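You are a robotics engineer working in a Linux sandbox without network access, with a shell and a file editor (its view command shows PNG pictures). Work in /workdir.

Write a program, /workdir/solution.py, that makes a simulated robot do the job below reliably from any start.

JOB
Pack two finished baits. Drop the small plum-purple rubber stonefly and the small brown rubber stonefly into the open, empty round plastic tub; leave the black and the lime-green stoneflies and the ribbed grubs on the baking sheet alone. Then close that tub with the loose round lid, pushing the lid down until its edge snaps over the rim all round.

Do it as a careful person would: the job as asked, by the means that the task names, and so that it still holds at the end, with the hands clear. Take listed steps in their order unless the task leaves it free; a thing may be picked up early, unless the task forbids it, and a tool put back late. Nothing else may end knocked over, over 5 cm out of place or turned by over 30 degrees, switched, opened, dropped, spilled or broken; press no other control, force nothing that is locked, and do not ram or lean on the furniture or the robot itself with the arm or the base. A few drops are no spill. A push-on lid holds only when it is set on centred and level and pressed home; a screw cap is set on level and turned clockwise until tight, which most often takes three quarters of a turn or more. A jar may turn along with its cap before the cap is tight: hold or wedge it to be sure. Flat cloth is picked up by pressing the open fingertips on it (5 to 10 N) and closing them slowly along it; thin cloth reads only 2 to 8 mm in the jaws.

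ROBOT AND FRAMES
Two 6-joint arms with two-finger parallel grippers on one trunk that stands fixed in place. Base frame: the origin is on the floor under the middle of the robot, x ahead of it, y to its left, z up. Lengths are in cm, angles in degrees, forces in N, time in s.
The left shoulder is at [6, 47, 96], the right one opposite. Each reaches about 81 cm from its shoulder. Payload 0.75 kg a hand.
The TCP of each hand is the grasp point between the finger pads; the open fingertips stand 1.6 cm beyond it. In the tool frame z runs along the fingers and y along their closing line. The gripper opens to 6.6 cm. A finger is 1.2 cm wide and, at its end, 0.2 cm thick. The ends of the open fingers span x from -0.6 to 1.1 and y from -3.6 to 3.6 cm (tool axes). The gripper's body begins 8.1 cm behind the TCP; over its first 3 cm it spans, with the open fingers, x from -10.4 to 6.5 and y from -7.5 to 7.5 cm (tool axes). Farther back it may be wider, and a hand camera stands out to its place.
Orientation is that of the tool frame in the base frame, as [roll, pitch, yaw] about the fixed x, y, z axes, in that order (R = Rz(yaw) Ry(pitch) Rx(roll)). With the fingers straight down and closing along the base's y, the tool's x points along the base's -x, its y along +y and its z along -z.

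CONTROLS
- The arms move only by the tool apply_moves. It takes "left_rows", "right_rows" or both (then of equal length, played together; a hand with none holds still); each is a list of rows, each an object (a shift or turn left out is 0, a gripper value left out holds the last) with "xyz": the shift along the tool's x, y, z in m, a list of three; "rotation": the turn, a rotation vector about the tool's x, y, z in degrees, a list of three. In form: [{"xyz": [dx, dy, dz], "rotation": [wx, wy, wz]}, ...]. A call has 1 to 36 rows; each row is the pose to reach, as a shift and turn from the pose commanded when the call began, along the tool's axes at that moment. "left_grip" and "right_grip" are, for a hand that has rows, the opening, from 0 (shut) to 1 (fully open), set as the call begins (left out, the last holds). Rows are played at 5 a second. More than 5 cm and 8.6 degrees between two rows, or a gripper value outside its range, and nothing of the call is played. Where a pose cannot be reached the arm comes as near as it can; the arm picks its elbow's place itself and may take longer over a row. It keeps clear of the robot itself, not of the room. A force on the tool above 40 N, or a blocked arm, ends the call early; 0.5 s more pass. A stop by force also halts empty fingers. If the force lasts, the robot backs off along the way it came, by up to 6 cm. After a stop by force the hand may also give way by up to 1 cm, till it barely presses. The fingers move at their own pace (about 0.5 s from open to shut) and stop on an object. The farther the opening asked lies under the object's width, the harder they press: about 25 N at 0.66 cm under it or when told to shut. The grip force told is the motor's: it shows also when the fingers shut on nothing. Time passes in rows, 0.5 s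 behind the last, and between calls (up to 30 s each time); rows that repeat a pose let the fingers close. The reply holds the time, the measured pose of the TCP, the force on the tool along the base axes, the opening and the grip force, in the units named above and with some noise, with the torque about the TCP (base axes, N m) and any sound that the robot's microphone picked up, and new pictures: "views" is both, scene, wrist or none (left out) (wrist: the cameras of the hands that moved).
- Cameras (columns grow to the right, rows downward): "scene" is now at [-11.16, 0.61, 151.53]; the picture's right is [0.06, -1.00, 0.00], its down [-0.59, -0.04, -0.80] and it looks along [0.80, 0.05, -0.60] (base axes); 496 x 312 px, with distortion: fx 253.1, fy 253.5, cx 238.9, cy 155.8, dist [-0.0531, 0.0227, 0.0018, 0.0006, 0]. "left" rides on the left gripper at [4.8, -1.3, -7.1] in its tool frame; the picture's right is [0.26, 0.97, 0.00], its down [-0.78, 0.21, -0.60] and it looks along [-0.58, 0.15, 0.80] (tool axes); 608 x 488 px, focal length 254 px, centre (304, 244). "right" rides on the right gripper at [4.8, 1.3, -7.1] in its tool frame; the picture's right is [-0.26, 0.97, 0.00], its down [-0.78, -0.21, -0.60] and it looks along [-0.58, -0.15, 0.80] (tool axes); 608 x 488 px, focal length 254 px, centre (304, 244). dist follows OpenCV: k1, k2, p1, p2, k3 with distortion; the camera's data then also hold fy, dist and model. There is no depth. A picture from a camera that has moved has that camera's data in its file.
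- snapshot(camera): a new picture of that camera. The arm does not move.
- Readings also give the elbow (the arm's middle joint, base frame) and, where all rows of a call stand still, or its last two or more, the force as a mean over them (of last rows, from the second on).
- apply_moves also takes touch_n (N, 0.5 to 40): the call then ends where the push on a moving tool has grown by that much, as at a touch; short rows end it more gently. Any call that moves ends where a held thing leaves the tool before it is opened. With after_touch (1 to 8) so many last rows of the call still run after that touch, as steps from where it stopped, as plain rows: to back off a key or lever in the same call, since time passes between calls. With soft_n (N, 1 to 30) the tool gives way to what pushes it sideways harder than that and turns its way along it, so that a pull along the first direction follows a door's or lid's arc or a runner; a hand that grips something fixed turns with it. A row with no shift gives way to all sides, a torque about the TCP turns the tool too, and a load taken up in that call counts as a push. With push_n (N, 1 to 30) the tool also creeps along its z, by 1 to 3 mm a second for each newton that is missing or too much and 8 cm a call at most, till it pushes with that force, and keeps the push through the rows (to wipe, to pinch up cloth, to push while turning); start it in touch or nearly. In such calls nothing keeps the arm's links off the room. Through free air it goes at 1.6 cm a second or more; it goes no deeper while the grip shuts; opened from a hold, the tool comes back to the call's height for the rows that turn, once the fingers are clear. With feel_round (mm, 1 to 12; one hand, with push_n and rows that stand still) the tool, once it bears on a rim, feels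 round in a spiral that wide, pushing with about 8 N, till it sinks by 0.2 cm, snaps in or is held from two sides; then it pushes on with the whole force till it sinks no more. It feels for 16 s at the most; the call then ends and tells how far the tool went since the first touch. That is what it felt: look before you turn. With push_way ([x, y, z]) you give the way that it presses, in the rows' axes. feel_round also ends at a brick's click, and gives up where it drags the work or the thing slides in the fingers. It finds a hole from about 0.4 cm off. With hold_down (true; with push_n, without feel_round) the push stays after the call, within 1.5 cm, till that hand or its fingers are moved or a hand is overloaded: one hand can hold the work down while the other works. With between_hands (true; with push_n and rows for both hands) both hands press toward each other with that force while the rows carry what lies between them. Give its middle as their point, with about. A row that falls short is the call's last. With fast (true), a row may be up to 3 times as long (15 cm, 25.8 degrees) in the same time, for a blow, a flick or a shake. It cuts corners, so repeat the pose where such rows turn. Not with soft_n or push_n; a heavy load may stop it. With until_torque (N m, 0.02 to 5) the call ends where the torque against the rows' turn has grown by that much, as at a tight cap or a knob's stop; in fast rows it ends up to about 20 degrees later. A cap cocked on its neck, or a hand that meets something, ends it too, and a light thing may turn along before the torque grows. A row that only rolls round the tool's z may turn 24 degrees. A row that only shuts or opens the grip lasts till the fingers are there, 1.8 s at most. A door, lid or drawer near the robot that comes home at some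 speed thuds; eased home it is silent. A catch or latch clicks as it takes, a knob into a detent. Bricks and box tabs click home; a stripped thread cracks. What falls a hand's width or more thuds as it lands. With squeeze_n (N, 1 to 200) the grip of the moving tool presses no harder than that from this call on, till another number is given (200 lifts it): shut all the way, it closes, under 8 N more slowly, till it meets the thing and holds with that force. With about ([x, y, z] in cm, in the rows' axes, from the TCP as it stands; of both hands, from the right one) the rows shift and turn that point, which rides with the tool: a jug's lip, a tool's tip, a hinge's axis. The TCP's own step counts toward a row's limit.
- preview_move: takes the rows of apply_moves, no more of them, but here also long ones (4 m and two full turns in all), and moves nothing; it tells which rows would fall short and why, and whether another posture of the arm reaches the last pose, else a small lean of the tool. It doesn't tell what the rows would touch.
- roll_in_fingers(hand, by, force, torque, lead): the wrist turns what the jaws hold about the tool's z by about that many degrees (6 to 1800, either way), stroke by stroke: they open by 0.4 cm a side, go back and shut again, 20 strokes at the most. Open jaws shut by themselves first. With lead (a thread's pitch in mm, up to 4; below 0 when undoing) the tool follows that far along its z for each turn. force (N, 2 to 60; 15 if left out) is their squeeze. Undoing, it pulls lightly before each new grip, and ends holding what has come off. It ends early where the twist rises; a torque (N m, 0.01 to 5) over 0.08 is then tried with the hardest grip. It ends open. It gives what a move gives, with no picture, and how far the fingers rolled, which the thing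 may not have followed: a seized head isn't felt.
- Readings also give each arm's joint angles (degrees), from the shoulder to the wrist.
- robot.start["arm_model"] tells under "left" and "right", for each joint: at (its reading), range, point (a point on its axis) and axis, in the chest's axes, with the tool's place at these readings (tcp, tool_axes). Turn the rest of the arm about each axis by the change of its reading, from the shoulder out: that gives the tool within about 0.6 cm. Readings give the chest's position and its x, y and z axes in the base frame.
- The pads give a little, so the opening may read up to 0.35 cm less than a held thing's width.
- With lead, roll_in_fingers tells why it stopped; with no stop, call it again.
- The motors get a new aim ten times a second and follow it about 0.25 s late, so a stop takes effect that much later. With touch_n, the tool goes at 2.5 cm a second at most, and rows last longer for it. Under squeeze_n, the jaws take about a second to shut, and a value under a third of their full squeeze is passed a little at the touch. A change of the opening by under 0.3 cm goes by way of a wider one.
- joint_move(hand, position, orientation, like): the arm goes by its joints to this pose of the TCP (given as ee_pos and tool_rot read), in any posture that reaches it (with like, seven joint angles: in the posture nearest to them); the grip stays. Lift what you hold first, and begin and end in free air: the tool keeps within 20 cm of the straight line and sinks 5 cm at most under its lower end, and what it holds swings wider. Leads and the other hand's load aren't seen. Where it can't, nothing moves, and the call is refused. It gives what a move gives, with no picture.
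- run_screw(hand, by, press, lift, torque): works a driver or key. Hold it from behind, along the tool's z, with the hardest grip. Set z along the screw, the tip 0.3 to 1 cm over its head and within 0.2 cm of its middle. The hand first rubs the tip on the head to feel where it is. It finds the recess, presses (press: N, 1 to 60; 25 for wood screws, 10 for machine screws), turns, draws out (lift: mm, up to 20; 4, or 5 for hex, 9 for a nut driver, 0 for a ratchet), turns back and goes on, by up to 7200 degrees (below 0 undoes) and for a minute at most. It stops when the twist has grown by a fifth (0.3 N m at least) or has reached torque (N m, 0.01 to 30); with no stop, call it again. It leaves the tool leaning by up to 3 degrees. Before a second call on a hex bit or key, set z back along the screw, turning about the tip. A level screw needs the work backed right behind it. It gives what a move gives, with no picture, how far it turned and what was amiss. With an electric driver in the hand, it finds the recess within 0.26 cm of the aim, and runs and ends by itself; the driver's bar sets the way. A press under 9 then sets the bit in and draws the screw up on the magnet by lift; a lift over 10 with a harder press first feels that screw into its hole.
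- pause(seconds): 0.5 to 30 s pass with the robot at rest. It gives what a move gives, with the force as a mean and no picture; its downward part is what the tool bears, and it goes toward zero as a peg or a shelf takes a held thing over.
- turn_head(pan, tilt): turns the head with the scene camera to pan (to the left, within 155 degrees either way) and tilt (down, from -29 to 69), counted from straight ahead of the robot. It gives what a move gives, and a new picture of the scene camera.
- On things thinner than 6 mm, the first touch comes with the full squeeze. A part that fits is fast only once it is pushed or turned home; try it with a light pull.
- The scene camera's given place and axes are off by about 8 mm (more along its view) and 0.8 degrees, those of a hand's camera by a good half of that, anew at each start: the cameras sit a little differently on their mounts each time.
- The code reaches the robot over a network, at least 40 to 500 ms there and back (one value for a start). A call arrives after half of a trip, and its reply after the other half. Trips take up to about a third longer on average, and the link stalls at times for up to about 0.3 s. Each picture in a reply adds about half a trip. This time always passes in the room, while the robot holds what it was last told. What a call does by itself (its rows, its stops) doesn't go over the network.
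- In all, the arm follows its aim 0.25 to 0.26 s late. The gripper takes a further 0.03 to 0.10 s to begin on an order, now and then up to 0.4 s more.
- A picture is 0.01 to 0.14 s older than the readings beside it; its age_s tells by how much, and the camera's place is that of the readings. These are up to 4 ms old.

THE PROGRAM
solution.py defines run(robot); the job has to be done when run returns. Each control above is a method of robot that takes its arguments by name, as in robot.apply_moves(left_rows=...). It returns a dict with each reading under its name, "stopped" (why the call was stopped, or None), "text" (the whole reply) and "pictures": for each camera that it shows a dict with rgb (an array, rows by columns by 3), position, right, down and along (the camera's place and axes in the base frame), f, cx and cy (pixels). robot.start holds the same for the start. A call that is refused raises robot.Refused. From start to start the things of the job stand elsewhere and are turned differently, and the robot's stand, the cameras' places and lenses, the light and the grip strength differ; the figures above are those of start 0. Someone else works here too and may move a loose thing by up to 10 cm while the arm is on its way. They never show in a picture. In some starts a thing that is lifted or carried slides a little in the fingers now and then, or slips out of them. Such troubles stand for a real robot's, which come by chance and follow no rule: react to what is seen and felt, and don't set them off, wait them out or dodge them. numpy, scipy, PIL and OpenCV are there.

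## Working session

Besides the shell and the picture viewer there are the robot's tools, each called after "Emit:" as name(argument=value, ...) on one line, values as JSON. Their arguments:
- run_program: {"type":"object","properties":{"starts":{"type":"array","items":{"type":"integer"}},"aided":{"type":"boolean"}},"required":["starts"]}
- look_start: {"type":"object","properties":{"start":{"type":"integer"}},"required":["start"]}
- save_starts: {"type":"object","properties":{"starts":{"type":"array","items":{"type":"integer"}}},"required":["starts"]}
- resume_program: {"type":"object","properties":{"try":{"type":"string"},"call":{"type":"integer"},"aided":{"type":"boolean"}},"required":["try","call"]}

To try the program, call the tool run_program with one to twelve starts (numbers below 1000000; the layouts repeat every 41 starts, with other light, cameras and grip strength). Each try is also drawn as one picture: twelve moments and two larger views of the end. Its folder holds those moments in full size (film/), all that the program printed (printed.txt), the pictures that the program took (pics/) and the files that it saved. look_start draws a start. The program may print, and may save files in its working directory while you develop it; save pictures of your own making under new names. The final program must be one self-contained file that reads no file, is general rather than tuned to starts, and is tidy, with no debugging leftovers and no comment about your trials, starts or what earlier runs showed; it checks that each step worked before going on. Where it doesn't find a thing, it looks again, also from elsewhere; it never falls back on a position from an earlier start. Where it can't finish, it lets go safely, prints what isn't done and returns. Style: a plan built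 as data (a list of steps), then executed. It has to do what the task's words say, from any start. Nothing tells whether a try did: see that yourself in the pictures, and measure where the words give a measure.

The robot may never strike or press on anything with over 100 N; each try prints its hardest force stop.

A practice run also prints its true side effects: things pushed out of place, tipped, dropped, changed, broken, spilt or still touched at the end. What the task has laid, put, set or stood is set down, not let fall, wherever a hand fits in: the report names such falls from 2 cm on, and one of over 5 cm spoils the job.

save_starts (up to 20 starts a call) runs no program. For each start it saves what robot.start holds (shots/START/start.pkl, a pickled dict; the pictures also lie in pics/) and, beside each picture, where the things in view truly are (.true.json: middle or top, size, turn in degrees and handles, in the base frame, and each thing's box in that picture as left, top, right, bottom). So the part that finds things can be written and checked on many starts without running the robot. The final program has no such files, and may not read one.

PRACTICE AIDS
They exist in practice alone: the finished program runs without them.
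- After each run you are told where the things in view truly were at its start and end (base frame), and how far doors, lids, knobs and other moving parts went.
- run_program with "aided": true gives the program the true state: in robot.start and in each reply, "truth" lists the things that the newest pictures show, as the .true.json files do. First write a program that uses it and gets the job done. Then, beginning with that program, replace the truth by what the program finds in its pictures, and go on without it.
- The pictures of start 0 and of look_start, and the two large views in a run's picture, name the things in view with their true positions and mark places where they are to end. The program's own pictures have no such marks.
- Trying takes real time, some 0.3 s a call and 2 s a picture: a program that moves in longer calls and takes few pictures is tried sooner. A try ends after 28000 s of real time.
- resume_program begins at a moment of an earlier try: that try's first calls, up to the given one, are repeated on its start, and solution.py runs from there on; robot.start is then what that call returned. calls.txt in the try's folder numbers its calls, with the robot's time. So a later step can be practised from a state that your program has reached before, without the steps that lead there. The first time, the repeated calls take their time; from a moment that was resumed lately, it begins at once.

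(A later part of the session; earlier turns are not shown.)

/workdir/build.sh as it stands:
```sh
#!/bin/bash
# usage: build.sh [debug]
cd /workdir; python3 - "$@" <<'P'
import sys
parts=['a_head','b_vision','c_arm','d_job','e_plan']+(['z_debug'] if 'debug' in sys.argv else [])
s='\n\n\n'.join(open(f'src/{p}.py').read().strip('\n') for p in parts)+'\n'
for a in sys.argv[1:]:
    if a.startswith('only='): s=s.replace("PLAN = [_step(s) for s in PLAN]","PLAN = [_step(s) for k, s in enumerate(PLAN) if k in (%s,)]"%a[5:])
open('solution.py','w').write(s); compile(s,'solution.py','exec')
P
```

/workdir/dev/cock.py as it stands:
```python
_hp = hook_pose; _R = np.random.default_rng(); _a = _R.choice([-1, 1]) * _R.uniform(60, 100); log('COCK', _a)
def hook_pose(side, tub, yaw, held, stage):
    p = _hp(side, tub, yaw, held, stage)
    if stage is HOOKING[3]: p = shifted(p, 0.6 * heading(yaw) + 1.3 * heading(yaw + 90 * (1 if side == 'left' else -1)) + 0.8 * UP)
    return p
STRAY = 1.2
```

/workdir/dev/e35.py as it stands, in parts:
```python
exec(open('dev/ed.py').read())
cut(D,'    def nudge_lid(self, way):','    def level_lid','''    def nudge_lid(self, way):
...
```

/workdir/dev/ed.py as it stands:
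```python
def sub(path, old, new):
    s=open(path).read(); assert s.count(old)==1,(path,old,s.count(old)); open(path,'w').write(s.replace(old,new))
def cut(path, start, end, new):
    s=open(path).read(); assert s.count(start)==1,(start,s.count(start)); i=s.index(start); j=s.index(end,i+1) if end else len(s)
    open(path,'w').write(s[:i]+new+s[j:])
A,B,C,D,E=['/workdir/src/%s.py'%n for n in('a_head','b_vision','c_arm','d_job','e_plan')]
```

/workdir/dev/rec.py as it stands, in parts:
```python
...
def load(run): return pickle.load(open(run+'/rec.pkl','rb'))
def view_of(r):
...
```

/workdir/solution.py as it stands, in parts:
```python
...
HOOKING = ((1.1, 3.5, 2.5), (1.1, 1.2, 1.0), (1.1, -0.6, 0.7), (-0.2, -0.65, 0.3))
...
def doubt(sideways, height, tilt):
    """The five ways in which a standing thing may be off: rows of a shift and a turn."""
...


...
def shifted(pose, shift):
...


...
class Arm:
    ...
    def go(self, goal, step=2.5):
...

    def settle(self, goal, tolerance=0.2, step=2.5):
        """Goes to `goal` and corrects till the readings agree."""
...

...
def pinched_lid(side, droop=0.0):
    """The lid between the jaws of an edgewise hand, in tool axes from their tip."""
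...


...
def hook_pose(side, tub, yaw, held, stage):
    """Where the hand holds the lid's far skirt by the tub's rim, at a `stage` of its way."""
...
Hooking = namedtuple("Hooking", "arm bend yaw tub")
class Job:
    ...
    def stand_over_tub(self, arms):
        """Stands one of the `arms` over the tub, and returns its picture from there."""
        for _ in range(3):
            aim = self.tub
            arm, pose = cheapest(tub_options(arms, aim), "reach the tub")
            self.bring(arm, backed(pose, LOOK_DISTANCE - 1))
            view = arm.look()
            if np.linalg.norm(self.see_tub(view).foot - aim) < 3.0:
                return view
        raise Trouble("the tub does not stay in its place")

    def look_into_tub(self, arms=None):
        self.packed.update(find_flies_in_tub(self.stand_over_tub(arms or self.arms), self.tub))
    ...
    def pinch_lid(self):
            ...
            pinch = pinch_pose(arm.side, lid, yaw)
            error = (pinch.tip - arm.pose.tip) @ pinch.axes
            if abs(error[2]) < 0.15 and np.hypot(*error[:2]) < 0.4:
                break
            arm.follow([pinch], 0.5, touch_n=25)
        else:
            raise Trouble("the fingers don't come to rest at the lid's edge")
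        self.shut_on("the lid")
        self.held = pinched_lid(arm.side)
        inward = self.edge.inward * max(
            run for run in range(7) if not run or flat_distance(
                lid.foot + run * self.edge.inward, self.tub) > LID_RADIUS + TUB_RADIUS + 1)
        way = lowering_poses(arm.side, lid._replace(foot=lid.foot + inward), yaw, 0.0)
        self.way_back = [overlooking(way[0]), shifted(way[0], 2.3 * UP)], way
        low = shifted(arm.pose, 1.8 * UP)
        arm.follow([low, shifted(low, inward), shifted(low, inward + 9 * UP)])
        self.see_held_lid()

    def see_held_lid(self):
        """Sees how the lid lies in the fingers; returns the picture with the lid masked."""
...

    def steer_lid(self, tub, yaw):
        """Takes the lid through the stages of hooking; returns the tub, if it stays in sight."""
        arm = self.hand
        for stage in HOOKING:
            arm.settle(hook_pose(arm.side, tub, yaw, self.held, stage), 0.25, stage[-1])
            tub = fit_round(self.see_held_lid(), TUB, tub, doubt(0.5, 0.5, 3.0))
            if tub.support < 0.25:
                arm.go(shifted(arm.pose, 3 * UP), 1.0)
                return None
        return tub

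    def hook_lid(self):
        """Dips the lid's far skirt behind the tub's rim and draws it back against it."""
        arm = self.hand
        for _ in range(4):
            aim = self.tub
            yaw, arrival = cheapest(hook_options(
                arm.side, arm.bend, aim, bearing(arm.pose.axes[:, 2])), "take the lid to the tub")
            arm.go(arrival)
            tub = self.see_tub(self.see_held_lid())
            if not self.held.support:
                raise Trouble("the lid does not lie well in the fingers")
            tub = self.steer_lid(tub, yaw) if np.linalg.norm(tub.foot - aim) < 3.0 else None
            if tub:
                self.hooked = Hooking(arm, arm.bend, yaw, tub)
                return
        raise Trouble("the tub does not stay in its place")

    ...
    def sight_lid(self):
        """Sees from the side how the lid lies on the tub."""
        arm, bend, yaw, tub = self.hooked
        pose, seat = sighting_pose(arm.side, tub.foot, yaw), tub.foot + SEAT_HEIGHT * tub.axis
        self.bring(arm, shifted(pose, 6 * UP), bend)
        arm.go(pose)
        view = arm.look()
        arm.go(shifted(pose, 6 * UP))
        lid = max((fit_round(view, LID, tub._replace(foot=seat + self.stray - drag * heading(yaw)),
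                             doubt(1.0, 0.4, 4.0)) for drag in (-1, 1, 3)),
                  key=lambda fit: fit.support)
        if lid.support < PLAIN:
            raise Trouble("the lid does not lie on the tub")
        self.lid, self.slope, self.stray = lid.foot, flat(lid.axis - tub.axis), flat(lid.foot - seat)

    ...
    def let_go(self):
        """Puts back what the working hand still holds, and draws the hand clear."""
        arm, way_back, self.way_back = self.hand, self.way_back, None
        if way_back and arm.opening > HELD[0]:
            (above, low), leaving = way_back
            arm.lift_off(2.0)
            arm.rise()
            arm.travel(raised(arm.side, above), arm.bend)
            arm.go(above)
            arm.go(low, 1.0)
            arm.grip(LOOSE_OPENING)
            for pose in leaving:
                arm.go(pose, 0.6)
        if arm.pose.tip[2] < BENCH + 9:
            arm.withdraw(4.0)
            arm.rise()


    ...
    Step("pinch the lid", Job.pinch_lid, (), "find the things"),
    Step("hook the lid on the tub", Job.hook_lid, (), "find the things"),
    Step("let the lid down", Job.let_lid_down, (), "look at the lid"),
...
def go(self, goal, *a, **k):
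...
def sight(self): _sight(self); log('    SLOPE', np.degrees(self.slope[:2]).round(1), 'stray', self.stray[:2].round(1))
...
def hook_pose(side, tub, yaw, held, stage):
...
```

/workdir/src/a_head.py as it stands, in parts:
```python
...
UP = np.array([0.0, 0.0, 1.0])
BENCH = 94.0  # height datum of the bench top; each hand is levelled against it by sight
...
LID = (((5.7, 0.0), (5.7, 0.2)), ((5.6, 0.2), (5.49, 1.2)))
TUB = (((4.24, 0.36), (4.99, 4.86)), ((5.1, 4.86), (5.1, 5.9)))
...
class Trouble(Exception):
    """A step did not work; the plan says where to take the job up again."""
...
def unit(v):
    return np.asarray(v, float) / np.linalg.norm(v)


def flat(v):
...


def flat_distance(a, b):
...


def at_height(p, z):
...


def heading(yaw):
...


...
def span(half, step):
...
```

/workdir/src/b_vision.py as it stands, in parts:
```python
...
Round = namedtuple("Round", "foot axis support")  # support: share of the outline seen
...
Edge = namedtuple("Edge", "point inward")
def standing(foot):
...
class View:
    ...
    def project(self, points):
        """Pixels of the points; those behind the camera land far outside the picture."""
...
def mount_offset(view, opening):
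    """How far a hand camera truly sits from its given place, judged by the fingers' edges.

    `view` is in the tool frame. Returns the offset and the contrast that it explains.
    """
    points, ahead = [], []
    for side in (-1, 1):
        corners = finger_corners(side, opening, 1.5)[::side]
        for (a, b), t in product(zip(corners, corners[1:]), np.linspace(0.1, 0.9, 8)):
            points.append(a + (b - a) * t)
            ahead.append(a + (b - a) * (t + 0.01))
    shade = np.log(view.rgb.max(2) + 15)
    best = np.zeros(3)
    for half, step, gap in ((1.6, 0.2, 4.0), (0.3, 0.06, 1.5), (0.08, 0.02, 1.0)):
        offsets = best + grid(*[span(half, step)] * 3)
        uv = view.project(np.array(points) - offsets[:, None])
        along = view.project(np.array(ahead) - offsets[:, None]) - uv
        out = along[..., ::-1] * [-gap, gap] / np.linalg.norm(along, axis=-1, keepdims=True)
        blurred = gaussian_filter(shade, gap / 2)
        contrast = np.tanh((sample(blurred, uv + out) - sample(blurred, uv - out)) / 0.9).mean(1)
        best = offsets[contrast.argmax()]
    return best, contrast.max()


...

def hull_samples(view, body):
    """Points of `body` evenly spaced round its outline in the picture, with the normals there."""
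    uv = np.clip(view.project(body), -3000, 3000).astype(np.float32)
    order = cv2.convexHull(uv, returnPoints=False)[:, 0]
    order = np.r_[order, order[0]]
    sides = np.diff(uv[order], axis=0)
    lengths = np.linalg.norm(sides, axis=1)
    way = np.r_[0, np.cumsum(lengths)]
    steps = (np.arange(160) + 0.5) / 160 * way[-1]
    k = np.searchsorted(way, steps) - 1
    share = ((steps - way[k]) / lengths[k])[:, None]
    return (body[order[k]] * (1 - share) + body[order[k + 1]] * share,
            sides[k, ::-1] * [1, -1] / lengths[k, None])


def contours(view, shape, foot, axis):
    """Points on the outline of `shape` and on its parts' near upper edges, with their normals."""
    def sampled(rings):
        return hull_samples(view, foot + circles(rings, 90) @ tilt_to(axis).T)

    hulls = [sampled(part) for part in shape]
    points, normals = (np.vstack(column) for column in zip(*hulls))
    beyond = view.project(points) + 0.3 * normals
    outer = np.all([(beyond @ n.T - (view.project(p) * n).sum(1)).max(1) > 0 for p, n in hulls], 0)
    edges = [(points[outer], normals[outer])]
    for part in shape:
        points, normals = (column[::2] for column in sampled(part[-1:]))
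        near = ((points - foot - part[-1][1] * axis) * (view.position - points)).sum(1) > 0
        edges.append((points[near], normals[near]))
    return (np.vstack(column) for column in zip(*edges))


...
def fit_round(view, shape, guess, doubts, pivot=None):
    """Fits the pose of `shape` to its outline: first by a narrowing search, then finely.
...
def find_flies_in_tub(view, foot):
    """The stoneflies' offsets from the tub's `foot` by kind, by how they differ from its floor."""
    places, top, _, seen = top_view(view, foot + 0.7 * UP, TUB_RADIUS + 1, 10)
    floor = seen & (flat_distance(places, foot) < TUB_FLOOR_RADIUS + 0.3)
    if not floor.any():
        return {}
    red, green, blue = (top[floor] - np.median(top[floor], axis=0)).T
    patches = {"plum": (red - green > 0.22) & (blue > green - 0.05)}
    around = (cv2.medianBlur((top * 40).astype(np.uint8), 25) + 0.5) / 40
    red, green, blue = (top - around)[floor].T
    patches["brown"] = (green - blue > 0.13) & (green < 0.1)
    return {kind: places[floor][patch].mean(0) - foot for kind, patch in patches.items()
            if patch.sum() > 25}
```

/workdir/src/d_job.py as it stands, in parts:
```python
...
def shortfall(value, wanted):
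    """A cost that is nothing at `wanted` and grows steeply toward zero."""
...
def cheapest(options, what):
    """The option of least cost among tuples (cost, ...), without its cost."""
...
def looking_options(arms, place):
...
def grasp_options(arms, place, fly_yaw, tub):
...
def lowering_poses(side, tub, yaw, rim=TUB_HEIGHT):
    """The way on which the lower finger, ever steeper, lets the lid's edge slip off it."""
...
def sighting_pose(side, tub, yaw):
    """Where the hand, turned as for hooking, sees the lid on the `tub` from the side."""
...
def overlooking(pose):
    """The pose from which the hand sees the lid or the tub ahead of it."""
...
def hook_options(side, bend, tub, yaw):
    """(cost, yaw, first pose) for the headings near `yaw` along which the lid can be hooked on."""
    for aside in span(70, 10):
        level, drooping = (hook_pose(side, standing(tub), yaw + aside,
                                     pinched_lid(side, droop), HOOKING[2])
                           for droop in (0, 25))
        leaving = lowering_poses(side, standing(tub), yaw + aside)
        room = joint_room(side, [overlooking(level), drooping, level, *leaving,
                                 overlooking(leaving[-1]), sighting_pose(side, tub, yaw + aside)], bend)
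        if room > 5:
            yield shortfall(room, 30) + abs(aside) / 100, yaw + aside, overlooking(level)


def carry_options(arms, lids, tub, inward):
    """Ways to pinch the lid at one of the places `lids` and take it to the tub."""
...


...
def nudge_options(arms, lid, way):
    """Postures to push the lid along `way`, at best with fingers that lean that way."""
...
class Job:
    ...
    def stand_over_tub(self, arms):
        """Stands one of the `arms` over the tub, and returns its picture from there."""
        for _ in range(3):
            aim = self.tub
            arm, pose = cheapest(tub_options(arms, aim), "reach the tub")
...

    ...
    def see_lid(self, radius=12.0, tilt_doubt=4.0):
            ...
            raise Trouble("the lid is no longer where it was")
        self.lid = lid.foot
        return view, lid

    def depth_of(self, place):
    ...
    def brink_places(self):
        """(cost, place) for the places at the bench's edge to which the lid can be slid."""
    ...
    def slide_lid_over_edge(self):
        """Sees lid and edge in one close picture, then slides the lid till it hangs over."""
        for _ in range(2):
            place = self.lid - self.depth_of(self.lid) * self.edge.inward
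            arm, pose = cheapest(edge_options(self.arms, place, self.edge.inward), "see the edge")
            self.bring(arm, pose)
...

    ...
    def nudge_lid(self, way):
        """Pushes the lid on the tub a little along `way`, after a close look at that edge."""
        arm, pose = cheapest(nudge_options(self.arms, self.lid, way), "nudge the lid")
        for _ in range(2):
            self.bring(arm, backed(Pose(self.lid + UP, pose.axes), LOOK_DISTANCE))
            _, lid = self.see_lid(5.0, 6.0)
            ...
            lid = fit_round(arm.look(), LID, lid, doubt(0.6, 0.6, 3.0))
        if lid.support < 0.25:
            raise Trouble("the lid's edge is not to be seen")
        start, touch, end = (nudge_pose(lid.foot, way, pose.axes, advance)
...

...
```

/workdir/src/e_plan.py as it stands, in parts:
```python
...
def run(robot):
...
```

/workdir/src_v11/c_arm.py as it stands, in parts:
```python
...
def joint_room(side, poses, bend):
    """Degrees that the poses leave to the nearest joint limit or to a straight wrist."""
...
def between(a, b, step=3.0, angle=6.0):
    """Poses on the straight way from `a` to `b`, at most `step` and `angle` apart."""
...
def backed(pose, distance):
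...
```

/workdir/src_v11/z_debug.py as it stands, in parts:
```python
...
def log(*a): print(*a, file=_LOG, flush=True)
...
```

View /workdir/dev/a.png

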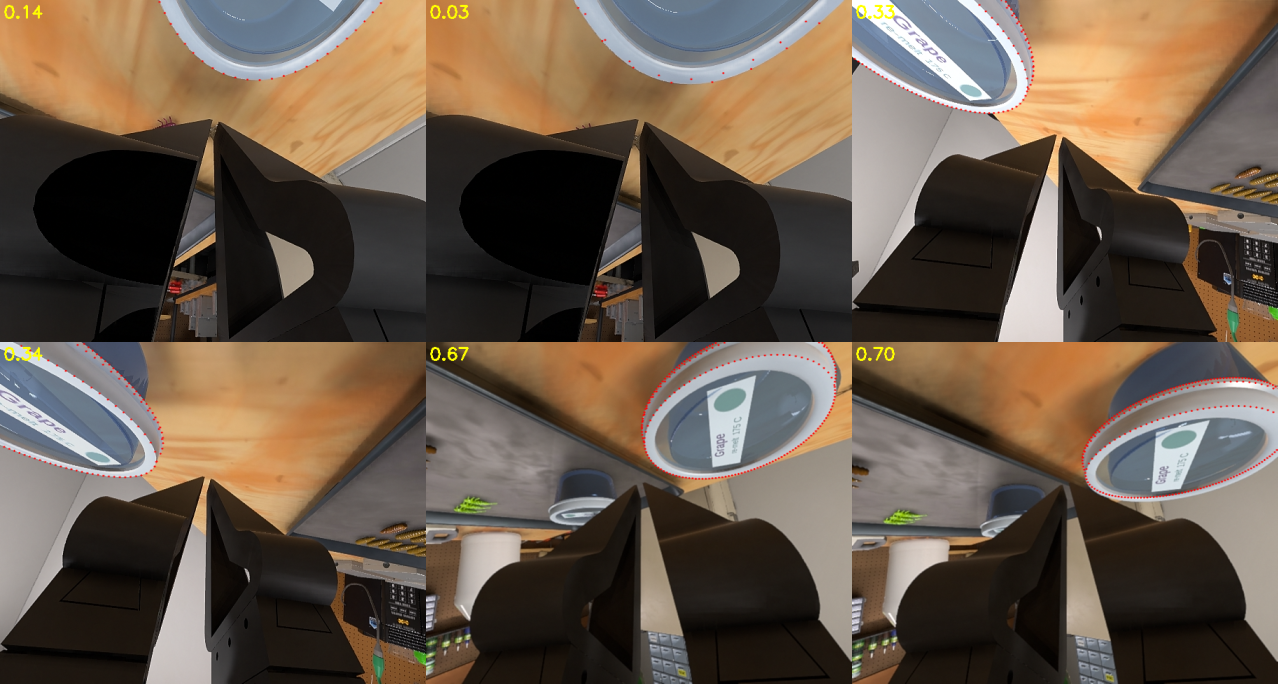

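```bash
cd /workdir; cp -r src src_v12; cat > dev/e36.py <<'P'
exec(open('dev/ed.py').read())
cut(B,'def hull_samples','def contours','''def hull_samples(view, body):
    """Points of `body` at even angles of sight round its outline, with the normals there."""
    uv = np.clip(view.project(body), -3000, 3000).astype(np.float32)
    order = cv2.convexHull(uv, returnPoints=False)[:, 0]
    order = np.r_[order, order[0]]
    angles = np.linalg.norm(np.diff(unit(body[order] - view.position), axis=0), axis=1)
    way = np.r_[0, np.cumsum(angles)]
    steps = (np.arange(160) + 0.5) / 160 * way[-1]
    k = np.searchsorted(way, steps) - 1
    share = ((steps - way[k]) / angles[k])[:, None]
    return (body[order[k]] * (1 - share) + body[order[k + 1]] * share,
            unit(np.diff(uv[order], axis=0)[k, ::-1] * [1, -1]))


''')
sub(A,'return np.asarray(v, float) / np.linalg.norm(v)','return np.asarray(v, float) / np.linalg.norm(v, axis=-1, keepdims=True)')
sub(B,'out = along[..., ::-1] * [-gap, gap] / np.linalg.norm(along, axis=-1, keepdims=True)','out = unit(along[..., ::-1]) * [-gap, gap]')
sub(D,'''        arm, pose = cheapest(nudge_options(self.arms, self.lid, way), "nudge the lid")
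        for _ in range(2):
''','''        for _ in range(2):
            arm, pose = cheapest(nudge_options(self.arms, self.lid, way), "nudge the lid")
''')
sub(D,'''        if lid.support < 0.25:
            raise Trouble("the lid's edge''','''        if lid.support < 0.15:
            raise Trouble("the lid's edge''')
sub(D,'''        for _ in range(2):
            if np.degrees(np.linalg.norm(self.slope))''','''        for _ in range(3):
            if np.degrees(np.linalg.norm(self.slope))''')
P
python3 dev/e36.py; cat > dev/t_fit2.py <<'P'
import sys; sys.path.insert(0,'/workdir/dev')
from rec import *
import glob
from multiprocessing import Pool
def one(run):
    out=[]; best={}
    for r in load(run):
        if r['f']!='fit_round': continue
        key=(r['n'],r['args'][0][0][0][0])
        if key not in best or r['out'][2]>best[key]['out'][2]: best[key]=r
    for r in best.values():
        a=list(r['args']); shape=LID if a[0][0][0][0]==5.7 else TUB; a[0]=shape; a[1]=Round(*a[1])
        v=view_of(r)
        if len(a)>3: v.hidden[:]=0
        new=fit_round(v,*a); old=Round(*r['out'])
        out.append((run[5:],r['n'],r['step'][:14]+(' held' if len(a)>3 else ' shut' if r['step']=='level the lid' and r['opening']<1 else ''),'lid' if shape is LID else 'tub',old.support,new.support,np.linalg.norm(new.foot-old.foot),np.degrees(np.linalg.norm(new.axis-old.axis))))
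    return out
runs=[r for r in sorted(sum((glob.glob('runs/'+a+'*') for a in sys.argv[1:]),[])) if os.path.exists(r+'/rec.pkl')]
with Pool(2) as p: R=sum(p.map(one,runs),[])
from collections import defaultdict
G=defaultdict(list)
for r in R: G[r[2:4]].append(r[4:])
for k,v in G.items():
    v=np.array(v); print(*k,len(v),'old',np.percentile(v[:,0],[0,50]),'new',np.percentile(v[:,1],[0,50]),'d',np.percentile(v[:,2],[50,95,100]),np.percentile(v[:,3],[50,100]).round(1))
P
time python3 dev/t_fit2.py 057 059 068
```

```text
find the thing tub 21 old [0.66 0.84] new [0.66 0.85] d [0.   0.01 0.01] [0. 0.]
find the thing lid 21 old [0.78 0.94] new [0.79 0.94] d [0.   0.01 0.02] [0. 0.]
look into the  tub 17 old [0.68 0.79] new [0.68 0.8 ] d [0.01 0.02 0.03] [0.1 0.3]
drop the plum  tub 24 old [0.6  0.79] new [0.6  0.77] d [0.01 0.03 0.05] [0.1 0.5]
drop the brown tub 24 old [0.66 0.8 ] new [0.66 0.8 ] d [0.01 0.04 0.05] [0.1 0.5]
slide the lid  lid 71 old [0.55 0.94] new [0.55 0.94] d [0.01 0.01 0.02] [0.1 0.9]
pinch the lid lid 52 old [0.51 0.97] new [0.42 0.97] d [0.01 0.06 2.34] [0.  4.4]
pinch the lid held lid 17 old [0.65 0.79] new [0.61 0.77] d [0.01 0.04 0.06] [0.1 0.2]
hook the lid o held lid 73 old [0.52 0.78] new [0.5  0.75] d [0.01 0.04 0.25] [0.  2.5]
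hook the lid o tub 73 old [0.33 0.48] new [0.31 0.46] d [0.01 0.03 0.38] [0.  1.2]
look at the li lid 26 old [0.77 0.9 ] new [0.74 0.88] d [0.01 0.02 0.03] [0.  0.1]
press the lid  lid 45 old [0.8  0.92] new [0.81 0.93] d [0.01 0.01 0.02] [0.1 0.4]
level the lid lid 37 old [0.56 0.87] new [0.11 0.86] d [0.01 0.05 0.71] [0.1 5.1]
level the lid shut lid 30 old [0.03 0.15] new [0.2  0.38] d [0.03 1.14 1.44] [0.4 4.2]
keep the tub i lid 5 old [0.84 0.9 ] new [0.89 0.9 ] d [0.01 0.02 0.02] [0.1 0.6]
real	3m2.741s
user	5m50.749s
sys	0m2.365s
```

```bash
cd /workdir; cat > dev/t_fit3.py <<'P'
import sys; sys.path.insert(0,'/workdir/dev')
from rec import *
import glob
for run in sorted(glob.glob('runs/068*')+glob.glob('runs/057*')+glob.glob('runs/059*')):
    for r in load(run):
        if r['f']!='fit_round' or r['step'] not in('level the lid','pinch the lid') or len(r['args'])>3 or r['out'][2]<0.5: continue
        a=list(r['args']); a[0]=LID; a[1]=Round(*a[1]); new=fit_round(view_of(r),*a)
        if new.support<r['out'][2]-0.08: print(run,r['n'],r['step'],r['opening'],'guess',a[1].foot,'old',r['out'][0],'%.2f'%r['out'][2],'new',new.foot,'%.2f'%new.support)
P
python3 dev/t_fit3.py
```

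```text
runs/059_start90 92 pinch the lid 6.58 guess [ 35.88 -14.85  93.45] old [ 39.1  -14.33  91.76] 0.67 new [ 37.14 -14.55  93.02] 0.42
runs/068_start124 120 level the lid 6.57 guess [ 30.77  14.48 101.82] old [31.95 13.9  99.48] 0.62 new [32.56 14.17 99.22] 0.11
```

```bash
cd /workdir; sed -i 's/^STRAY = 1.2//' dev/cock.py; ./build.sh debug only=0,6,7,8,9,10,11,12,13,14; cat dev/cock.py >> solution.py
```

```text
(no output)
```

Emit:
run_program(starts=[104,124,125,126,127], aided=true)

```text
start 104: the program ran to its end; ended at 256 s after 102 calls; force stops 0; side effects: none; picture: runs/069_start104/film.png
truly, at the start (base frame, cm): plum stonefly middle [49.3, 17.0, 94.3], turned -63.0 degrees; bait tub middle [32.9, 13.9, 97.0], turned -152.0 degrees; brown stonefly middle [35.6, 38.8, 94.3], turned -107.0 degrees; tub lid middle [42.0, 0.0, 94.6], turned -90.0 degrees; jug cap middle [61.9, 22.0, 101.2], turned -90.0 degrees; hook drawer middle [43.6, 15.4, 83.5], slid to 0.0 (shut 0.0, open 30.0); tub lid middle [62.9, 19.7, 99.9], turned -90.0 degrees; tool drawer middle [43.6, -27.4, 83.5], slid to 0.0 (shut 0.0, open 30.0); plastisol puck middle [62.9, 19.7, 96.7], turned -90.0 degrees; bait tub middle [62.9, 19.7, 97.4], turned -90.0 degrees; spare measuring cup middle [42.0, -85.4, 99.8], turned 10.0 degrees
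truly, at the end (base frame, cm): plum stonefly middle [49.3, 17.0, 94.3], turned -63.0 degrees; bait tub middle [31.4, 14.1, 97.0], turned -153.0 degrees; tub lid middle [31.4, 14.1, 99.6], turned -76.0 degrees; chartreuse bottle cap middle [56.0, -77.0, 108.0], turned -90.0 degrees; tool drawer middle [43.6, -27.4, 83.5], slid to 0.0 (shut 0.0, open 30.0); chartreuse colorant bottle middle [56.0, -77.0, 100.3], turned -90.0 degrees; jug cap middle [61.9, 22.0, 101.2], turned -90.0 degrees; spare measuring cup middle [42.0, -85.4, 99.8], turned 10.0 degrees
truly, parts that move: hook drawer slides from 0 (shut) to 300 (open) mm: 0 at the start, 0 to 0 on the way, 0 at the end; tool drawer slides from 0 (shut) to 300 (open) mm: 0 at the start, 0 to 0 on the way, 0 at the end
done

start 124: the program ran to its end; ended at 238 s after 122 calls; force stops 0; side effects: none; picture: runs/069_start124/film.png
truly, at the start (base frame, cm): plum stonefly middle [48.0, 14.9, 94.3], turned 144.0 degrees; bait tub middle [32.2, 14.1, 97.0], turned 81.0 degrees; brown stonefly middle [45.3, 20.6, 94.3], turned -118.0 degrees; jug cap middle [61.9, 17.0, 101.2], turned -90.0 degrees; tub lid middle [42.0, -5.0, 94.6], turned -90.0 degrees; tool drawer middle [43.6, -32.4, 83.5], slid to 0.0 (shut 0.0, open 30.0); tub lid middle [62.9, 14.7, 99.9], turned -90.0 degrees; hook drawer middle [43.6, 10.4, 83.5], slid to 0.0 (shut 0.0, open 30.0); plastisol puck middle [62.9, 14.7, 96.7], turned -90.0 degrees; bait tub middle [62.9, 14.7, 97.4], turned -90.0 degrees; chartreuse bottle cap middle [56.0, -82.0, 108.0], turned -90.0 degrees
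truly, at the end (base frame, cm): plum stonefly middle [48.0, 14.9, 94.3], turned 144.0 degrees; bait tub middle [30.2, 13.5, 97.0], turned 81.0 degrees; brown stonefly middle [45.3, 20.6, 94.3], turned -118.0 degrees; tub lid middle [29.8, 13.4, 99.6], turned -74.0 degrees; tool drawer middle [43.6, -32.4, 83.5], slid to 0.0 (shut 0.0, open 30.0); chartreuse bottle cap middle [56.0, -82.0, 108.0], turned -90.0 degrees
truly, parts that move: tool drawer slides from 0 (shut) to 300 (open) mm: 0 at the start, 0 to 0 on the way, 0 at the end; hook drawer slides from 0 (shut) to 300 (open) mm: 0 at the start, 0 to 0 on the way, 0 at the end
done

start 125: the program ran to its end; ended at 252 s after 129 calls; force stops 0; side effects: none; picture: runs/069_start125/film.png
truly, at the start (base frame, cm): plum stonefly middle [52.5, 27.0, 94.3], turned 27.0 degrees; bait tub middle [43.7, 7.9, 97.0], turned 99.0 degrees; brown stonefly middle [42.5, 29.9, 94.3], turned -133.0 degrees; tool drawer middle [48.6, -37.4, 83.5], slid to 0.0 (shut 0.0, open 30.0); jug cap middle [66.9, 12.0, 101.2], turned -90.0 degrees; hook drawer middle [48.6, 5.4, 83.5], slid to 0.0 (shut 0.0, open 30.0); tub lid middle [47.0, -10.0, 94.6], turned -90.0 degrees
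truly, at the end (base frame, cm): plum stonefly middle [52.5, 27.0, 94.3], turned 27.0 degrees; bait tub middle [43.3, 6.1, 97.0], turned 97.0 degrees; tool drawer middle [48.6, -37.4, 83.5], slid to 0.0 (shut 0.0, open 30.0)
truly, parts that move: tool drawer slides from 0 (shut) to 300 (open) mm: 0 at the start, 0 to 0 on the way, 0 at the end; hook drawer slides from 0 (shut) to 300 (open) mm: 0 at the start, 0 to 0 on the way, 0 at the end
done

start 126: the program ran to its end; ended at 253 s after 125 calls; force stops 0; side effects: none; picture: runs/069_start126/film.png
truly, at the start (base frame, cm): plum stonefly middle [48.1, 26.9, 94.3], turned -166.0 degrees; bait tub middle [39.8, 8.6, 97.0], turned 74.0 degrees; brown stonefly middle [28.1, 22.2, 94.3], turned 136.0 degrees; tool drawer middle [43.6, -32.4, 83.5], slid to 0.0 (shut 0.0, open 30.0); jug cap middle [61.9, 17.0, 101.2], turned -90.0 degrees; tub lid middle [42.0, -5.0, 94.6], turned -90.0 degrees; hook drawer middle [43.6, 10.4, 83.5], slid to 0.0 (shut 0.0, open 30.0); tub lid middle [62.9, 14.7, 99.9], turned -90.0 degrees; plastisol puck middle [62.9, 14.7, 96.7], turned -90.0 degrees; bait tub middle [62.9, 14.7, 97.4], turned -90.0 degrees; chartreuse bottle cap middle [56.0, -82.0, 108.0], turned -90.0 degrees
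truly, at the end (base frame, cm): plum stonefly middle [48.1, 26.9, 94.3], turned -166.0 degrees; bait tub middle [39.1, 7.8, 97.0], turned 75.0 degrees; brown stonefly middle [28.1, 22.2, 94.3], turned 136.0 degrees; tool drawer middle [43.6, -32.4, 83.5], slid to 0.0 (shut 0.0, open 30.0); tub lid middle [39.1, 7.8, 99.6], turned -74.0 degrees; chartreuse bottle cap middle [56.0, -82.0, 108.0], turned -90.0 degrees
truly, parts that move: tool drawer slides from 0 (shut) to 300 (open) mm: 0 at the start, 0 to 0 on the way, 0 at the end; hook drawer slides from 0 (shut) to 300 (open) mm: 0 at the start, 0 to 0 on the way, 0 at the end
done

start 127: the program ran to its end; ended at 232 s after 121 calls; force stops 0; side effects: none; picture: runs/069_start127/film.png
truly, at the start (base frame, cm): plum stonefly middle [49.6, 15.2, 94.3], turned 85.0 degrees; bait tub middle [33.8, 14.1, 97.0], turned 176.0 degrees; brown stonefly middle [30.9, 28.4, 94.3], turned -129.0 degrees; tool drawer middle [43.6, -32.4, 83.5], slid to 0.0 (shut 0.0, open 30.0); jug cap middle [61.9, 17.0, 101.2], turned -90.0 degrees; tub lid middle [42.0, -5.0, 94.6], turned -90.0 degrees; tub lid middle [62.9, 14.7, 99.9], turned -90.0 degrees; hook drawer middle [43.6, 10.4, 83.5], slid to 0.0 (shut 0.0, open 30.0); plastisol puck middle [62.9, 14.7, 96.7], turned -90.0 degrees; bait tub middle [62.9, 14.7, 97.4], turned -90.0 degrees; chartreuse bottle cap middle [56.0, -82.0, 108.0], turned -90.0 degrees
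truly, at the end (base frame, cm): plum stonefly middle [49.6, 15.2, 94.3], turned 85.0 degrees; bait tub middle [32.0, 13.6, 97.0], turned 176.0 degrees; brown stonefly middle [30.9, 28.4, 94.3], turned -129.0 degrees; tub lid middle [32.0, 13.6, 99.6], turned -75.0 degrees; tool drawer middle [43.6, -32.4, 83.5], slid to 0.0 (shut 0.0, open 30.0); chartreuse bottle cap middle [56.0, -82.0, 108.0], turned -90.0 degrees
truly, parts that move: tool drawer slides from 0 (shut) to 300 (open) mm: 0 at the start, 0 to 0 on the way, 0 at the end; hook drawer slides from 0 (shut) to 300 (open) mm: 0 at the start, 0 to 0 on the way, 0 at the end
done
```

```bash
cd /workdir; python3 dev/sum.py runs/069* | cut -c1-420
```

```text
069_start104 t256 op0.64 0.7,0.6,3.1/8 m0.8 [6.2 4.4] stray [-0.3 0.9] 0.0,0.0,2.7/0 m1.5 [0.2 -1.1] stray [-1.6 -0.2] SNAP P done
069_start124 t238 op1.09 1.2,0.4,3.1/9 m0.0 [9.2 2.3] stray [2. 0.8] 0.5,0.2,3.1/7 m0.7 [5.5 2.6] stray [0.5 0.4] -0.4,-0.1,2.6/0 m2.0 [-0.2 -1. ] stray [-1.5 -0.4] P SNAP done
069_start125 t252 op0.66 -0.1,1.3,3.1/9 m0.0 [-1.8 8. ] stray [-0.3 1.6] 0.3,0.4,3.0/6 m0.8 [2. 4.8] stray [0.3 0. ] 0.0,0.0,2.7/0 m2.1 [0.4 -0.9] stray [-0.4 -1.7] P SNAP done
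069_start126 t252 op0.77 0.9,1.2,3.1/10 m0.0 [6. 6.7] stray [1.3 1.5] 0.4,0.7,3.1/8 m0.6 [3.4 6.1] stray [0.3 0.4] 0.0,0.0,2.7/0 m1.1 [-0.2 -0.8] stray [-0.4 -0.6] SNAP P done
069_start127 t232 op0.72 0.6,0.9,3.1/8 m0.3 [3.9 6.3] stray [0.4 0.9] 0.4,0.0,3.0/6 m0.9 [5.2 0.4] stray [-0.2 -0.7] -0.1,0.0,2.7/0 m1.8 [-0.2 -0.6] stray [-1.7 -0.8] SNAP P done
```

```bash
cd /workdir; cp -r src src_v13; ls shots | tr '\n' ' '; ls dev/*.py | tr '\n' ' '; python3 - <<'P'
import glob,re,numpy as np
# all moves by "someone" seen in the logs
for run in sorted(glob.glob('runs/0[2-9]*')):
    try: L=open(run+'/log.txt').read().split('\n')
    except: continue
    last={}; step=''
    for l in L:
        if l.startswith('=='): step=l[3:]
        if not l.startswith('#'): continue
        cur={k:np.array(eval(v)) for k,v in re.findall(r'(pl|br|tub|lid)(\[[-0-9., ]*\]) [yt]',l)}
        for k in cur:
            if k in last and abs(cur[k][2]-last[k][2])<0.05 and cur[k][2] in(94.3,97.0,94.6) and 4<np.linalg.norm(cur[k]-last[k])<11 and not(k=='lid' and 'slide' in step):
                print(run[5:].replace('_start','/'),k,step[:12],(cur[k]-last[k])[:2].round(1),end=' | ')
        last.update(cur)
P
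```

```text
0 1 10 11 12 13 14 15 16 17 18 19 2 20 21 22 23 24 25 26 27 28 29 3 4 5 6 7 8 9 dev/bestfit.py dev/cock.py dev/e30.py dev/e31.py dev/e32.py dev/e33.py dev/e34.py dev/e35.py dev/e36.py dev/ed.py dev/edges.py dev/fing.py dev/fing2.py dev/fits.py dev/fr.py dev/geo.py dev/lib0.py dev/lidsum.py dev/mk_flyset.py dev/mont.py dev/nf.py dev/ns.py dev/rec.py dev/rf.py dev/sum.py dev/t1.py dev/t2.py dev/t3.py dev/t_brink.py dev/t_edge.py dev/t_fit2.py dev/t_fit3.py dev/t_fly.py dev/t_fr.py dev/t_held.py dev/t_held2.py dev/t_hook.py dev/t_intub.py dev/t_kin.py dev/t_nf.py dev/t_nf2.py dev/t_nf3.py dev/t_nf4.py dev/t_nf5.py dev/t_plan.py dev/t_reach.py dev/t_scene.py dev/t_scenefly.py dev/t_shape.py dev/t_slide.py dev/t_trail.py dev/table.py dev/x1.py dev/x10.py dev/x11.py dev/x12.py dev/x13.py dev/x14.py dev/x15.py dev/x16.py dev/x17.py dev/x18.py dev/x19.py dev/x2.py dev/x20.py dev/x21.py dev/x3.py dev/x4.py dev/x5.py dev/x6.py dev/x7.py dev/x8.py dev/x9.py dev/xh.py 022/7 br pick up the  [6.8 5.7] | 022/7 br find the thi [ 4.9 -0.1] | 028/0 pl pick up the  [-6.2 -5.2] | 028/7 tub pick up the  [ 8.1 -2.5] | 029/5 pl pick up the  [-2.5 -5.3] | 029/6 pl pick up the  [-3.1 -6.8] | 031/7 lid  [-8.7  3.5] | 031/7 lid  [-4.3 -0.3] | 031/8 lid  [-6.7  3.6] | 031/8 lid  [-6.2 -0.7] | 032/3 lid  [-8.2  0. ] | 032/3 lid  [-4.6  0. ] | 032/7 lid  [-8.8  3.5] | 032/7 lid  [-4.1 -0.2] | 032/7 lid  [7.3 0.4] | 032/7 lid  [-5.4 -0.5] | 055/20 pl pick up the  [3.8 5.1] | 055/21 br pick up the  [-0.5 -8.1] | 055/23 pl pick up the  [ 2.8 -7.1] | 055/24 br pick up the  [-10.1   1. ] | 055/25 pl pick up the  [1.5 5.1] | 056/16 pl look into th [ 8.4 -2.4] | 056/17 br pick up the  [ 6.5 -5.9] | 056/22 br pick up the  [-6.5 -5.9] | 056/28 pl pick up the  [-5.1 -4.9] | 056/9 br pick up the  [7.9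 0. ] | 057/1 pl pick up the  [-6.2  3.7] | 057/26 pl pick up the  [-0.6  5.8] | 058/87 br pick up the  [-1.7 -5.1] | 058/90 pl pick up the  [-8.3  3.2] | 058/92 pl find the thi [-0.2 -4.9] | 058/93 pl pick up the  [-7.3 -0.8] | 058/96 pl pick up the  [-4.   3.2] | 059/92 br pick up the  [ 6.5 -4.5] | 067/106 tub slide the li [-0.1 -8.6] | 068/111 pl level the li [ 5.6 -8. ] | 
```

```bash
cd /workdir; cat dev/t_plan.py | head -50; cat dev/table.py | head -20
```

```text
import pickle,sys,time,json
exec(''.join(open('src/'+f+'.py').read()+'\n' for f in('a_head','b_vision','c_arm','d_job')))
np.set_printoptions(precision=1,suppress=True,linewidth=200)
class R: pass
for s in map(int,sys.argv[1:]):
    r=R(); r.start=pickle.load(open(f'shots/{s}/start.pkl','rb')); J=Job(r)
    v=View(r.start['pictures']['scene'])
    tub,lid=(find_round(v,sh,WORK_MIDDLE,WORK_RADIUS,0.02,0.3) for sh in (TUB,LID))
    J.tub,J.lid=tub.foot,lid.foot; J.edge=find_front_edge(v,lid.foot,span(70,1.0),40)
    t=time.time(); o=min(carry_options(J.arms,list(J.brink_places()),J.tub,J.edge.inward),key=lambda o:o[0]); hy=min(hook_options(o[1].side,o[2],J.tub,o[4]))[1]
    st=J.lid-2*J.edge.inward+1.2*UP; arm=cheapest(looking_options(J.arms,J.lid-2.5*J.edge.inward),'')[0]
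    so=min(slide_options([arm],st,st+o[3]+4.5*J.edge.inward-J.lid,J.tub),key=lambda o:o[0]); S=o[1].side
    print(s,J.tub[:2],J.lid[:2],'d%.1f'%J.depth_of(J.lid),'cost %.1f'%o[0],S[0],o[2],o[3][:2],o[4],hy,inverse(S,pinch_pose(S,standing(o[3]),o[4]),o[2]).round(),inverse(S,hook_pose(S,standing(J.tub),hy,pinched_lid(S),0.9),o[2]).round(),'| %s %.1f lean %.0f'%(arm.side[0],so[0],np.degrees(np.arccos(-so[2].axes[2,2]))),'%.1fs'%(time.time()-t))
import json,pickle,glob
for s in range(30):
    d=pickle.load(open(f'shots/{s}/start.pkl','rb'))
    th={}
    for c in ['scene','left','right']:
        for t in json.load(open(f'shots/{s}/pics/000_{c}.true.json'))['things']:
            t=dict(t); t.pop('box',None)
            th[json.dumps(t)]=t
    p=d['pictures']['scene']
    print(s,d['left_ee_pos'],d['right_ee_pos'],d['head pan, tilt'],p['position'],p['f'],p['rgb'].shape)
    for n,t in th.items(): 
        if s in(1,2): print('   ',t)
        else: print('    ',t['name'],t.get('centre',t.get('top')),t.get('yaw'),end=';')
    print()
```

```bash
cd /workdir; cat > dev/t_mc.py <<'P'
import pickle,sys,time,json
exec(''.join(open('src/'+f+'.py').read()+'\n' for f in('a_head','b_vision','c_arm','d_job')))
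np.set_printoptions(precision=1,suppress=True,linewidth=200)
from multiprocessing import Pool
class R: pass
def things(s):
    T={}
    for c in ['scene','left','right']:
        for t in json.load(open(f'shots/{s}/pics/000_{c}.true.json'))['things']:
            n,z=t['name'],t.get('centre',[0,0,0])[2]
            k={'plum stonefly':'plum','brown stonefly':'brown'}.get(n) or ('tub' if n=='bait tub' and z==97.0 else 'lid' if n=='tub lid' and z==94.6 else None)
            if k: T[k]=at_height(t['centre'],BENCH); T[k+'yaw']=t.get('yaw',0)
    return T
def one(s):
    r=R(); r.start=pickle.load(open(f'shots/{s}/start.pkl','rb')); J=Job(r); T=things(s); out=[]
    if 'lid' not in T or 'tub' not in T: return [(s,'skip')]
    inward=heading(T['lidyaw']+90); J.edge=Edge(T['lid']-16*inward,inward); left=np.cross(UP,inward)
    rng=np.random.default_rng(s)
    for what in ('tub',)*5+('plum','brown')*3+('lid',):
        if what not in T: continue
        P=dict(T)
        for _ in range(50):
            p=T[what]+rng.uniform(5,10)*heading(rng.uniform(0,360)); rad={'tub':5.1,'lid':5.7}
            d=J.depth_of(p); rr=rad.get(what,1)
            if d>rr*0.8 and d<30-rr and (p-T['lid'])@left<42.5-rr*0.8 and all(flat_distance(p,T[k])>rr+rad.get(k,1) for k in('tub','lid','plum','brown') if k!=what and k in T): break
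        P[what]=p; J.tub,J.lid=P['tub'],P['lid']; bad=[]
        for k in('plum','brown'):
            if k not in P or what not in('tub',k): continue
            o=min(grasp_options(J.arms,P[k],P[k+'yaw']+90,J.tub),key=lambda o:o[0],default=None)
            if o is None or o[0]>14: bad.append('%s%s %s'%(k,P[k][:2],o and '%.0f'%o[0]))
        if what in('tub','lid'):
            o=min(carry_options(J.arms,list(J.brink_places()),J.tub,inward),key=lambda o:o[0],default=None)
            if o is None or o[0]>8: bad.append('carry %s'%(o and '%.0f'%o[0]))
            if not any(looking_options(J.arms,J.tub+5*UP)): bad.append('press')
        out.append((s,what,J.tub[:2],J.lid[:2],bad))
    return out
with Pool(2) as p: Rr=sum(p.map(one,range(30)),[])
from collections import Counter
print(Counter(r[1] for r in Rr))
for r in Rr:
    if r[1]!='skip' and r[4]: print(*r)
P
time python3 dev/t_mc.py
```

```text
Counter({'tub': 140, 'plum': 78, 'brown': 78, 'lid': 28, 'skip': 2})
2 tub [42.6 -0. ] [ 47. -10.] ['carry 15']
7 tub [ 51.8 -12.4] [ 52. -25.] ['brown[49.1  8. ] 32']
7 tub [ 49.9 -12.1] [ 52. -25.] ['brown[49.1  8. ] 32']
7 tub [ 47.5 -12. ] [ 52. -25.] ['brown[49.1  8. ] 31']
7 tub [53.4 -8.1] [ 52. -25.] ['brown[49.1  8. ] 32']
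9 plum [41.6 12.4] [ 47. -10.] ['plum[47.1  9.3] 20']
13 tub [ 36.5 -14. ] [ 42. -25.] ['carry 45']
14 tub [32.4  2.5] [42. -5.] ['carry 9']
14 tub [33.6  2.9] [42. -5.] ['carry 12']
18 tub [45.3 -8.5] [ 47. -20.] ['carry 12']
21 tub [ 31.9 -13.3] [ 42. -25.] ['carry 53']
22 tub [34.7  8.1] [42.  0.] ['carry 14']
23 tub [ 35.3 -15.4] [ 42. -25.] ['carry 79']
24 tub [ 48.9 -15.4] [ 42. -25.] ['brown[44.4 14.3] 50', 'carry 10']
24 tub [ 38.  -12.9] [ 42. -25.] ['carry 23']
24 tub [ 44.1 -12.6] [ 42. -25.] ['carry 9']
26 plum [40.3 -1.7] [ 47. -20.] ['plum[55.7  2. ] 16']
27 tub [39.1 -2.5] [ 47. -10.] ['carry 20']
28 tub [ 37.6 -13.4] [ 42. -25.] ['carry 30']
28 tub [ 38.7 -11.9] [ 42. -25.] ['carry 13']
real	3m0.110s
user	5m42.733s
sys	0m0.312s
```

```bash
cd /workdir; cat > dev/e37.py <<'P'
exec(open('dev/ed.py').read())
cut(D,'''            tub = self.steer_lid(tub, yaw) if''','''        raise Trouble("the tub does not stay in its place")

    def let_lid_down''','''            if np.linalg.norm(tub.foot - aim) < 3.0 and self.steer_lid(tub, yaw):
                return
''')
cut(D,'    def steer_lid','    def hook_lid','''    def steer_lid(self, tub, yaw):
        """Takes the lid through the stages of hooking; tells whether the tub stayed in sight."""
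        arm = self.hand
        for stage in HOOKING:
            arm.settle(hook_pose(arm.side, tub, yaw, self.held, stage), 0.25, stage[-1])
            tub = fit_round(self.see_held_lid(), TUB, tub, doubt(0.5, 0.5, 3.0))
            if tub.support < 0.25:
                arm.go(shifted(arm.pose, 3 * UP), 1.0)
                return False
            self.hooked = Hooking(arm, arm.bend, yaw, tub)
        return True

''')
sub(D,'''        """Sees from the side how the lid lies on the tub."""
''','''        """Sees from the side how the lid lies on the tub."""
        if not self.hooked:
            raise Trouble("the lid has not been put on the tub")
''')
sub(D,'''            (above, low), leaving = way_back
''','''            (above, low), leaving = way_back
            self.hooked = None
''')
sub(D,'''        self.held = pinched_lid(arm.side)
''','''        self.held, self.hooked, self.stray = pinched_lid(arm.side), None, np.zeros(3)
''')
sub(E,'''Job.hook_lid, (), "find the things"''','''Job.hook_lid, (), "look at the lid"''')
P
python3 dev/e37.py; ./build.sh; cat > dev/lint.py <<'P'
import ast,re,collections
s=open('/workdir/solution.py').read(); t=ast.parse(s)
for i,l in enumerate(s.split('\n'),1):
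    if len(l)>100 or l!=l.rstrip(): print(i,len(l),l)
used=collections.Counter([n.id for n in ast.walk(t) if isinstance(n,ast.Name) and isinstance(n.ctx,ast.Load)]+[n.attr for n in ast.walk(t) if isinstance(n,ast.Attribute) and isinstance(n.ctx,ast.Load)])
for n in ast.walk(t):
    names=[]
    if isinstance(n,(ast.FunctionDef,ast.ClassDef)): names=[n.name]
    elif isinstance(n,ast.Name) and isinstance(n.ctx,ast.Store): names=[n.id]
    elif isinstance(n,ast.Attribute) and isinstance(n.ctx,ast.Store): names=[n.attr]
    elif isinstance(n,(ast.Import,ast.ImportFrom)): names=[a.asname or a.name for a in n.names]
    for x in names:
        if not used[x] and x not in('_','run','__init__'): print('unused',x,n.lineno)
for f in ast.walk(t):
    if isinstance(f,ast.FunctionDef):
        loads={n.id for n in ast.walk(f) if isinstance(n,ast.Name) and isinstance(n.ctx,ast.Load)}
        for x in {n.id for n in ast.walk(f) if isinstance(n,ast.Name) and isinstance(n.ctx,ast.Store)}|{a.arg for a in f.args.args}:
            if x not in loads and x not in('_','self'): print('local',f.name,x)
print(len(s.split('\n')),'lines')
P
python3 dev/lint.py
```

```text
372 102             offset = offset + np.linalg.solve(weighted @ slopes + np.eye(5), weighted @ gaps - offset)
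846 102         way = [backed(pose, 7.0), shifted(pose, 2.5 * UP), pose, *between(pose, shifted(pose, shift))]
933 104                                  overlooking(leaving[-1]), sighting_pose(side, tub, yaw + aside)], bend)
1322 101         self.lid, self.slope, self.stray = lid.foot, flat(lid.axis - tub.axis), flat(lid.foot - seat)
1450 lines
```

```bash
cd /workdir; cat > dev/e38.py <<'P'
exec(open('dev/ed.py').read())
sub(B,'offset = offset + np.linalg.solve(weighted @ slopes + np.eye(5), weighted @ gaps - offset)','offset += np.linalg.solve(weighted @ slopes + np.eye(5), weighted @ gaps - offset)')
sub(D,'''        way = [backed(pose, 7.0), shifted(pose, 2.5 * UP), pose, *between(pose, shifted(pose, shift))]
''','''        way = [backed(pose, 7.0), shifted(pose, 2.5 * UP), pose]
        way += between(pose, shifted(pose, shift))
''')
cut(D,'''    for aside in span(70, 10):
        level, drooping''','def carry_options','''    for way in yaw + span(70, 10):
        level, drooping = (hook_pose(side, standing(tub), way, pinched_lid(side, droop), HOOKING[2])
                           for droop in (0, 25))
        leaving = lowering_poses(side, standing(tub), way)
        room = joint_room(side, [overlooking(level), drooping, level, *leaving,
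                                 overlooking(leaving[-1]), sighting_pose(side, tub, way)], bend)
        if room > 5:
            yield shortfall(room, 30) + abs(way - yaw) / 100, way, overlooking(level)


''')
sub(D,'''        self.lid, self.slope, self.stray = lid.foot, flat(lid.axis - tub.axis), flat(lid.foot - seat)
''','''        self.lid = lid.foot
        self.slope, self.stray = flat(lid.axis - tub.axis), flat(lid.foot - seat)
''')
sub(B,'''    around = (cv2.medianBlur((top * 40).astype(np.uint8), 25) + 0.5) / 40
''','''    around = (cv2.medianBlur((top * 40).astype(np.uint8), 25) + 0.5) / 40  # light through the wall
''')
P
python3 dev/e38.py; sed -i 's/  # light through the wall//' src/b_vision.py; ./build.sh; python3 dev/lint.py; ./build.sh debug
```

```text
1451 lines
```

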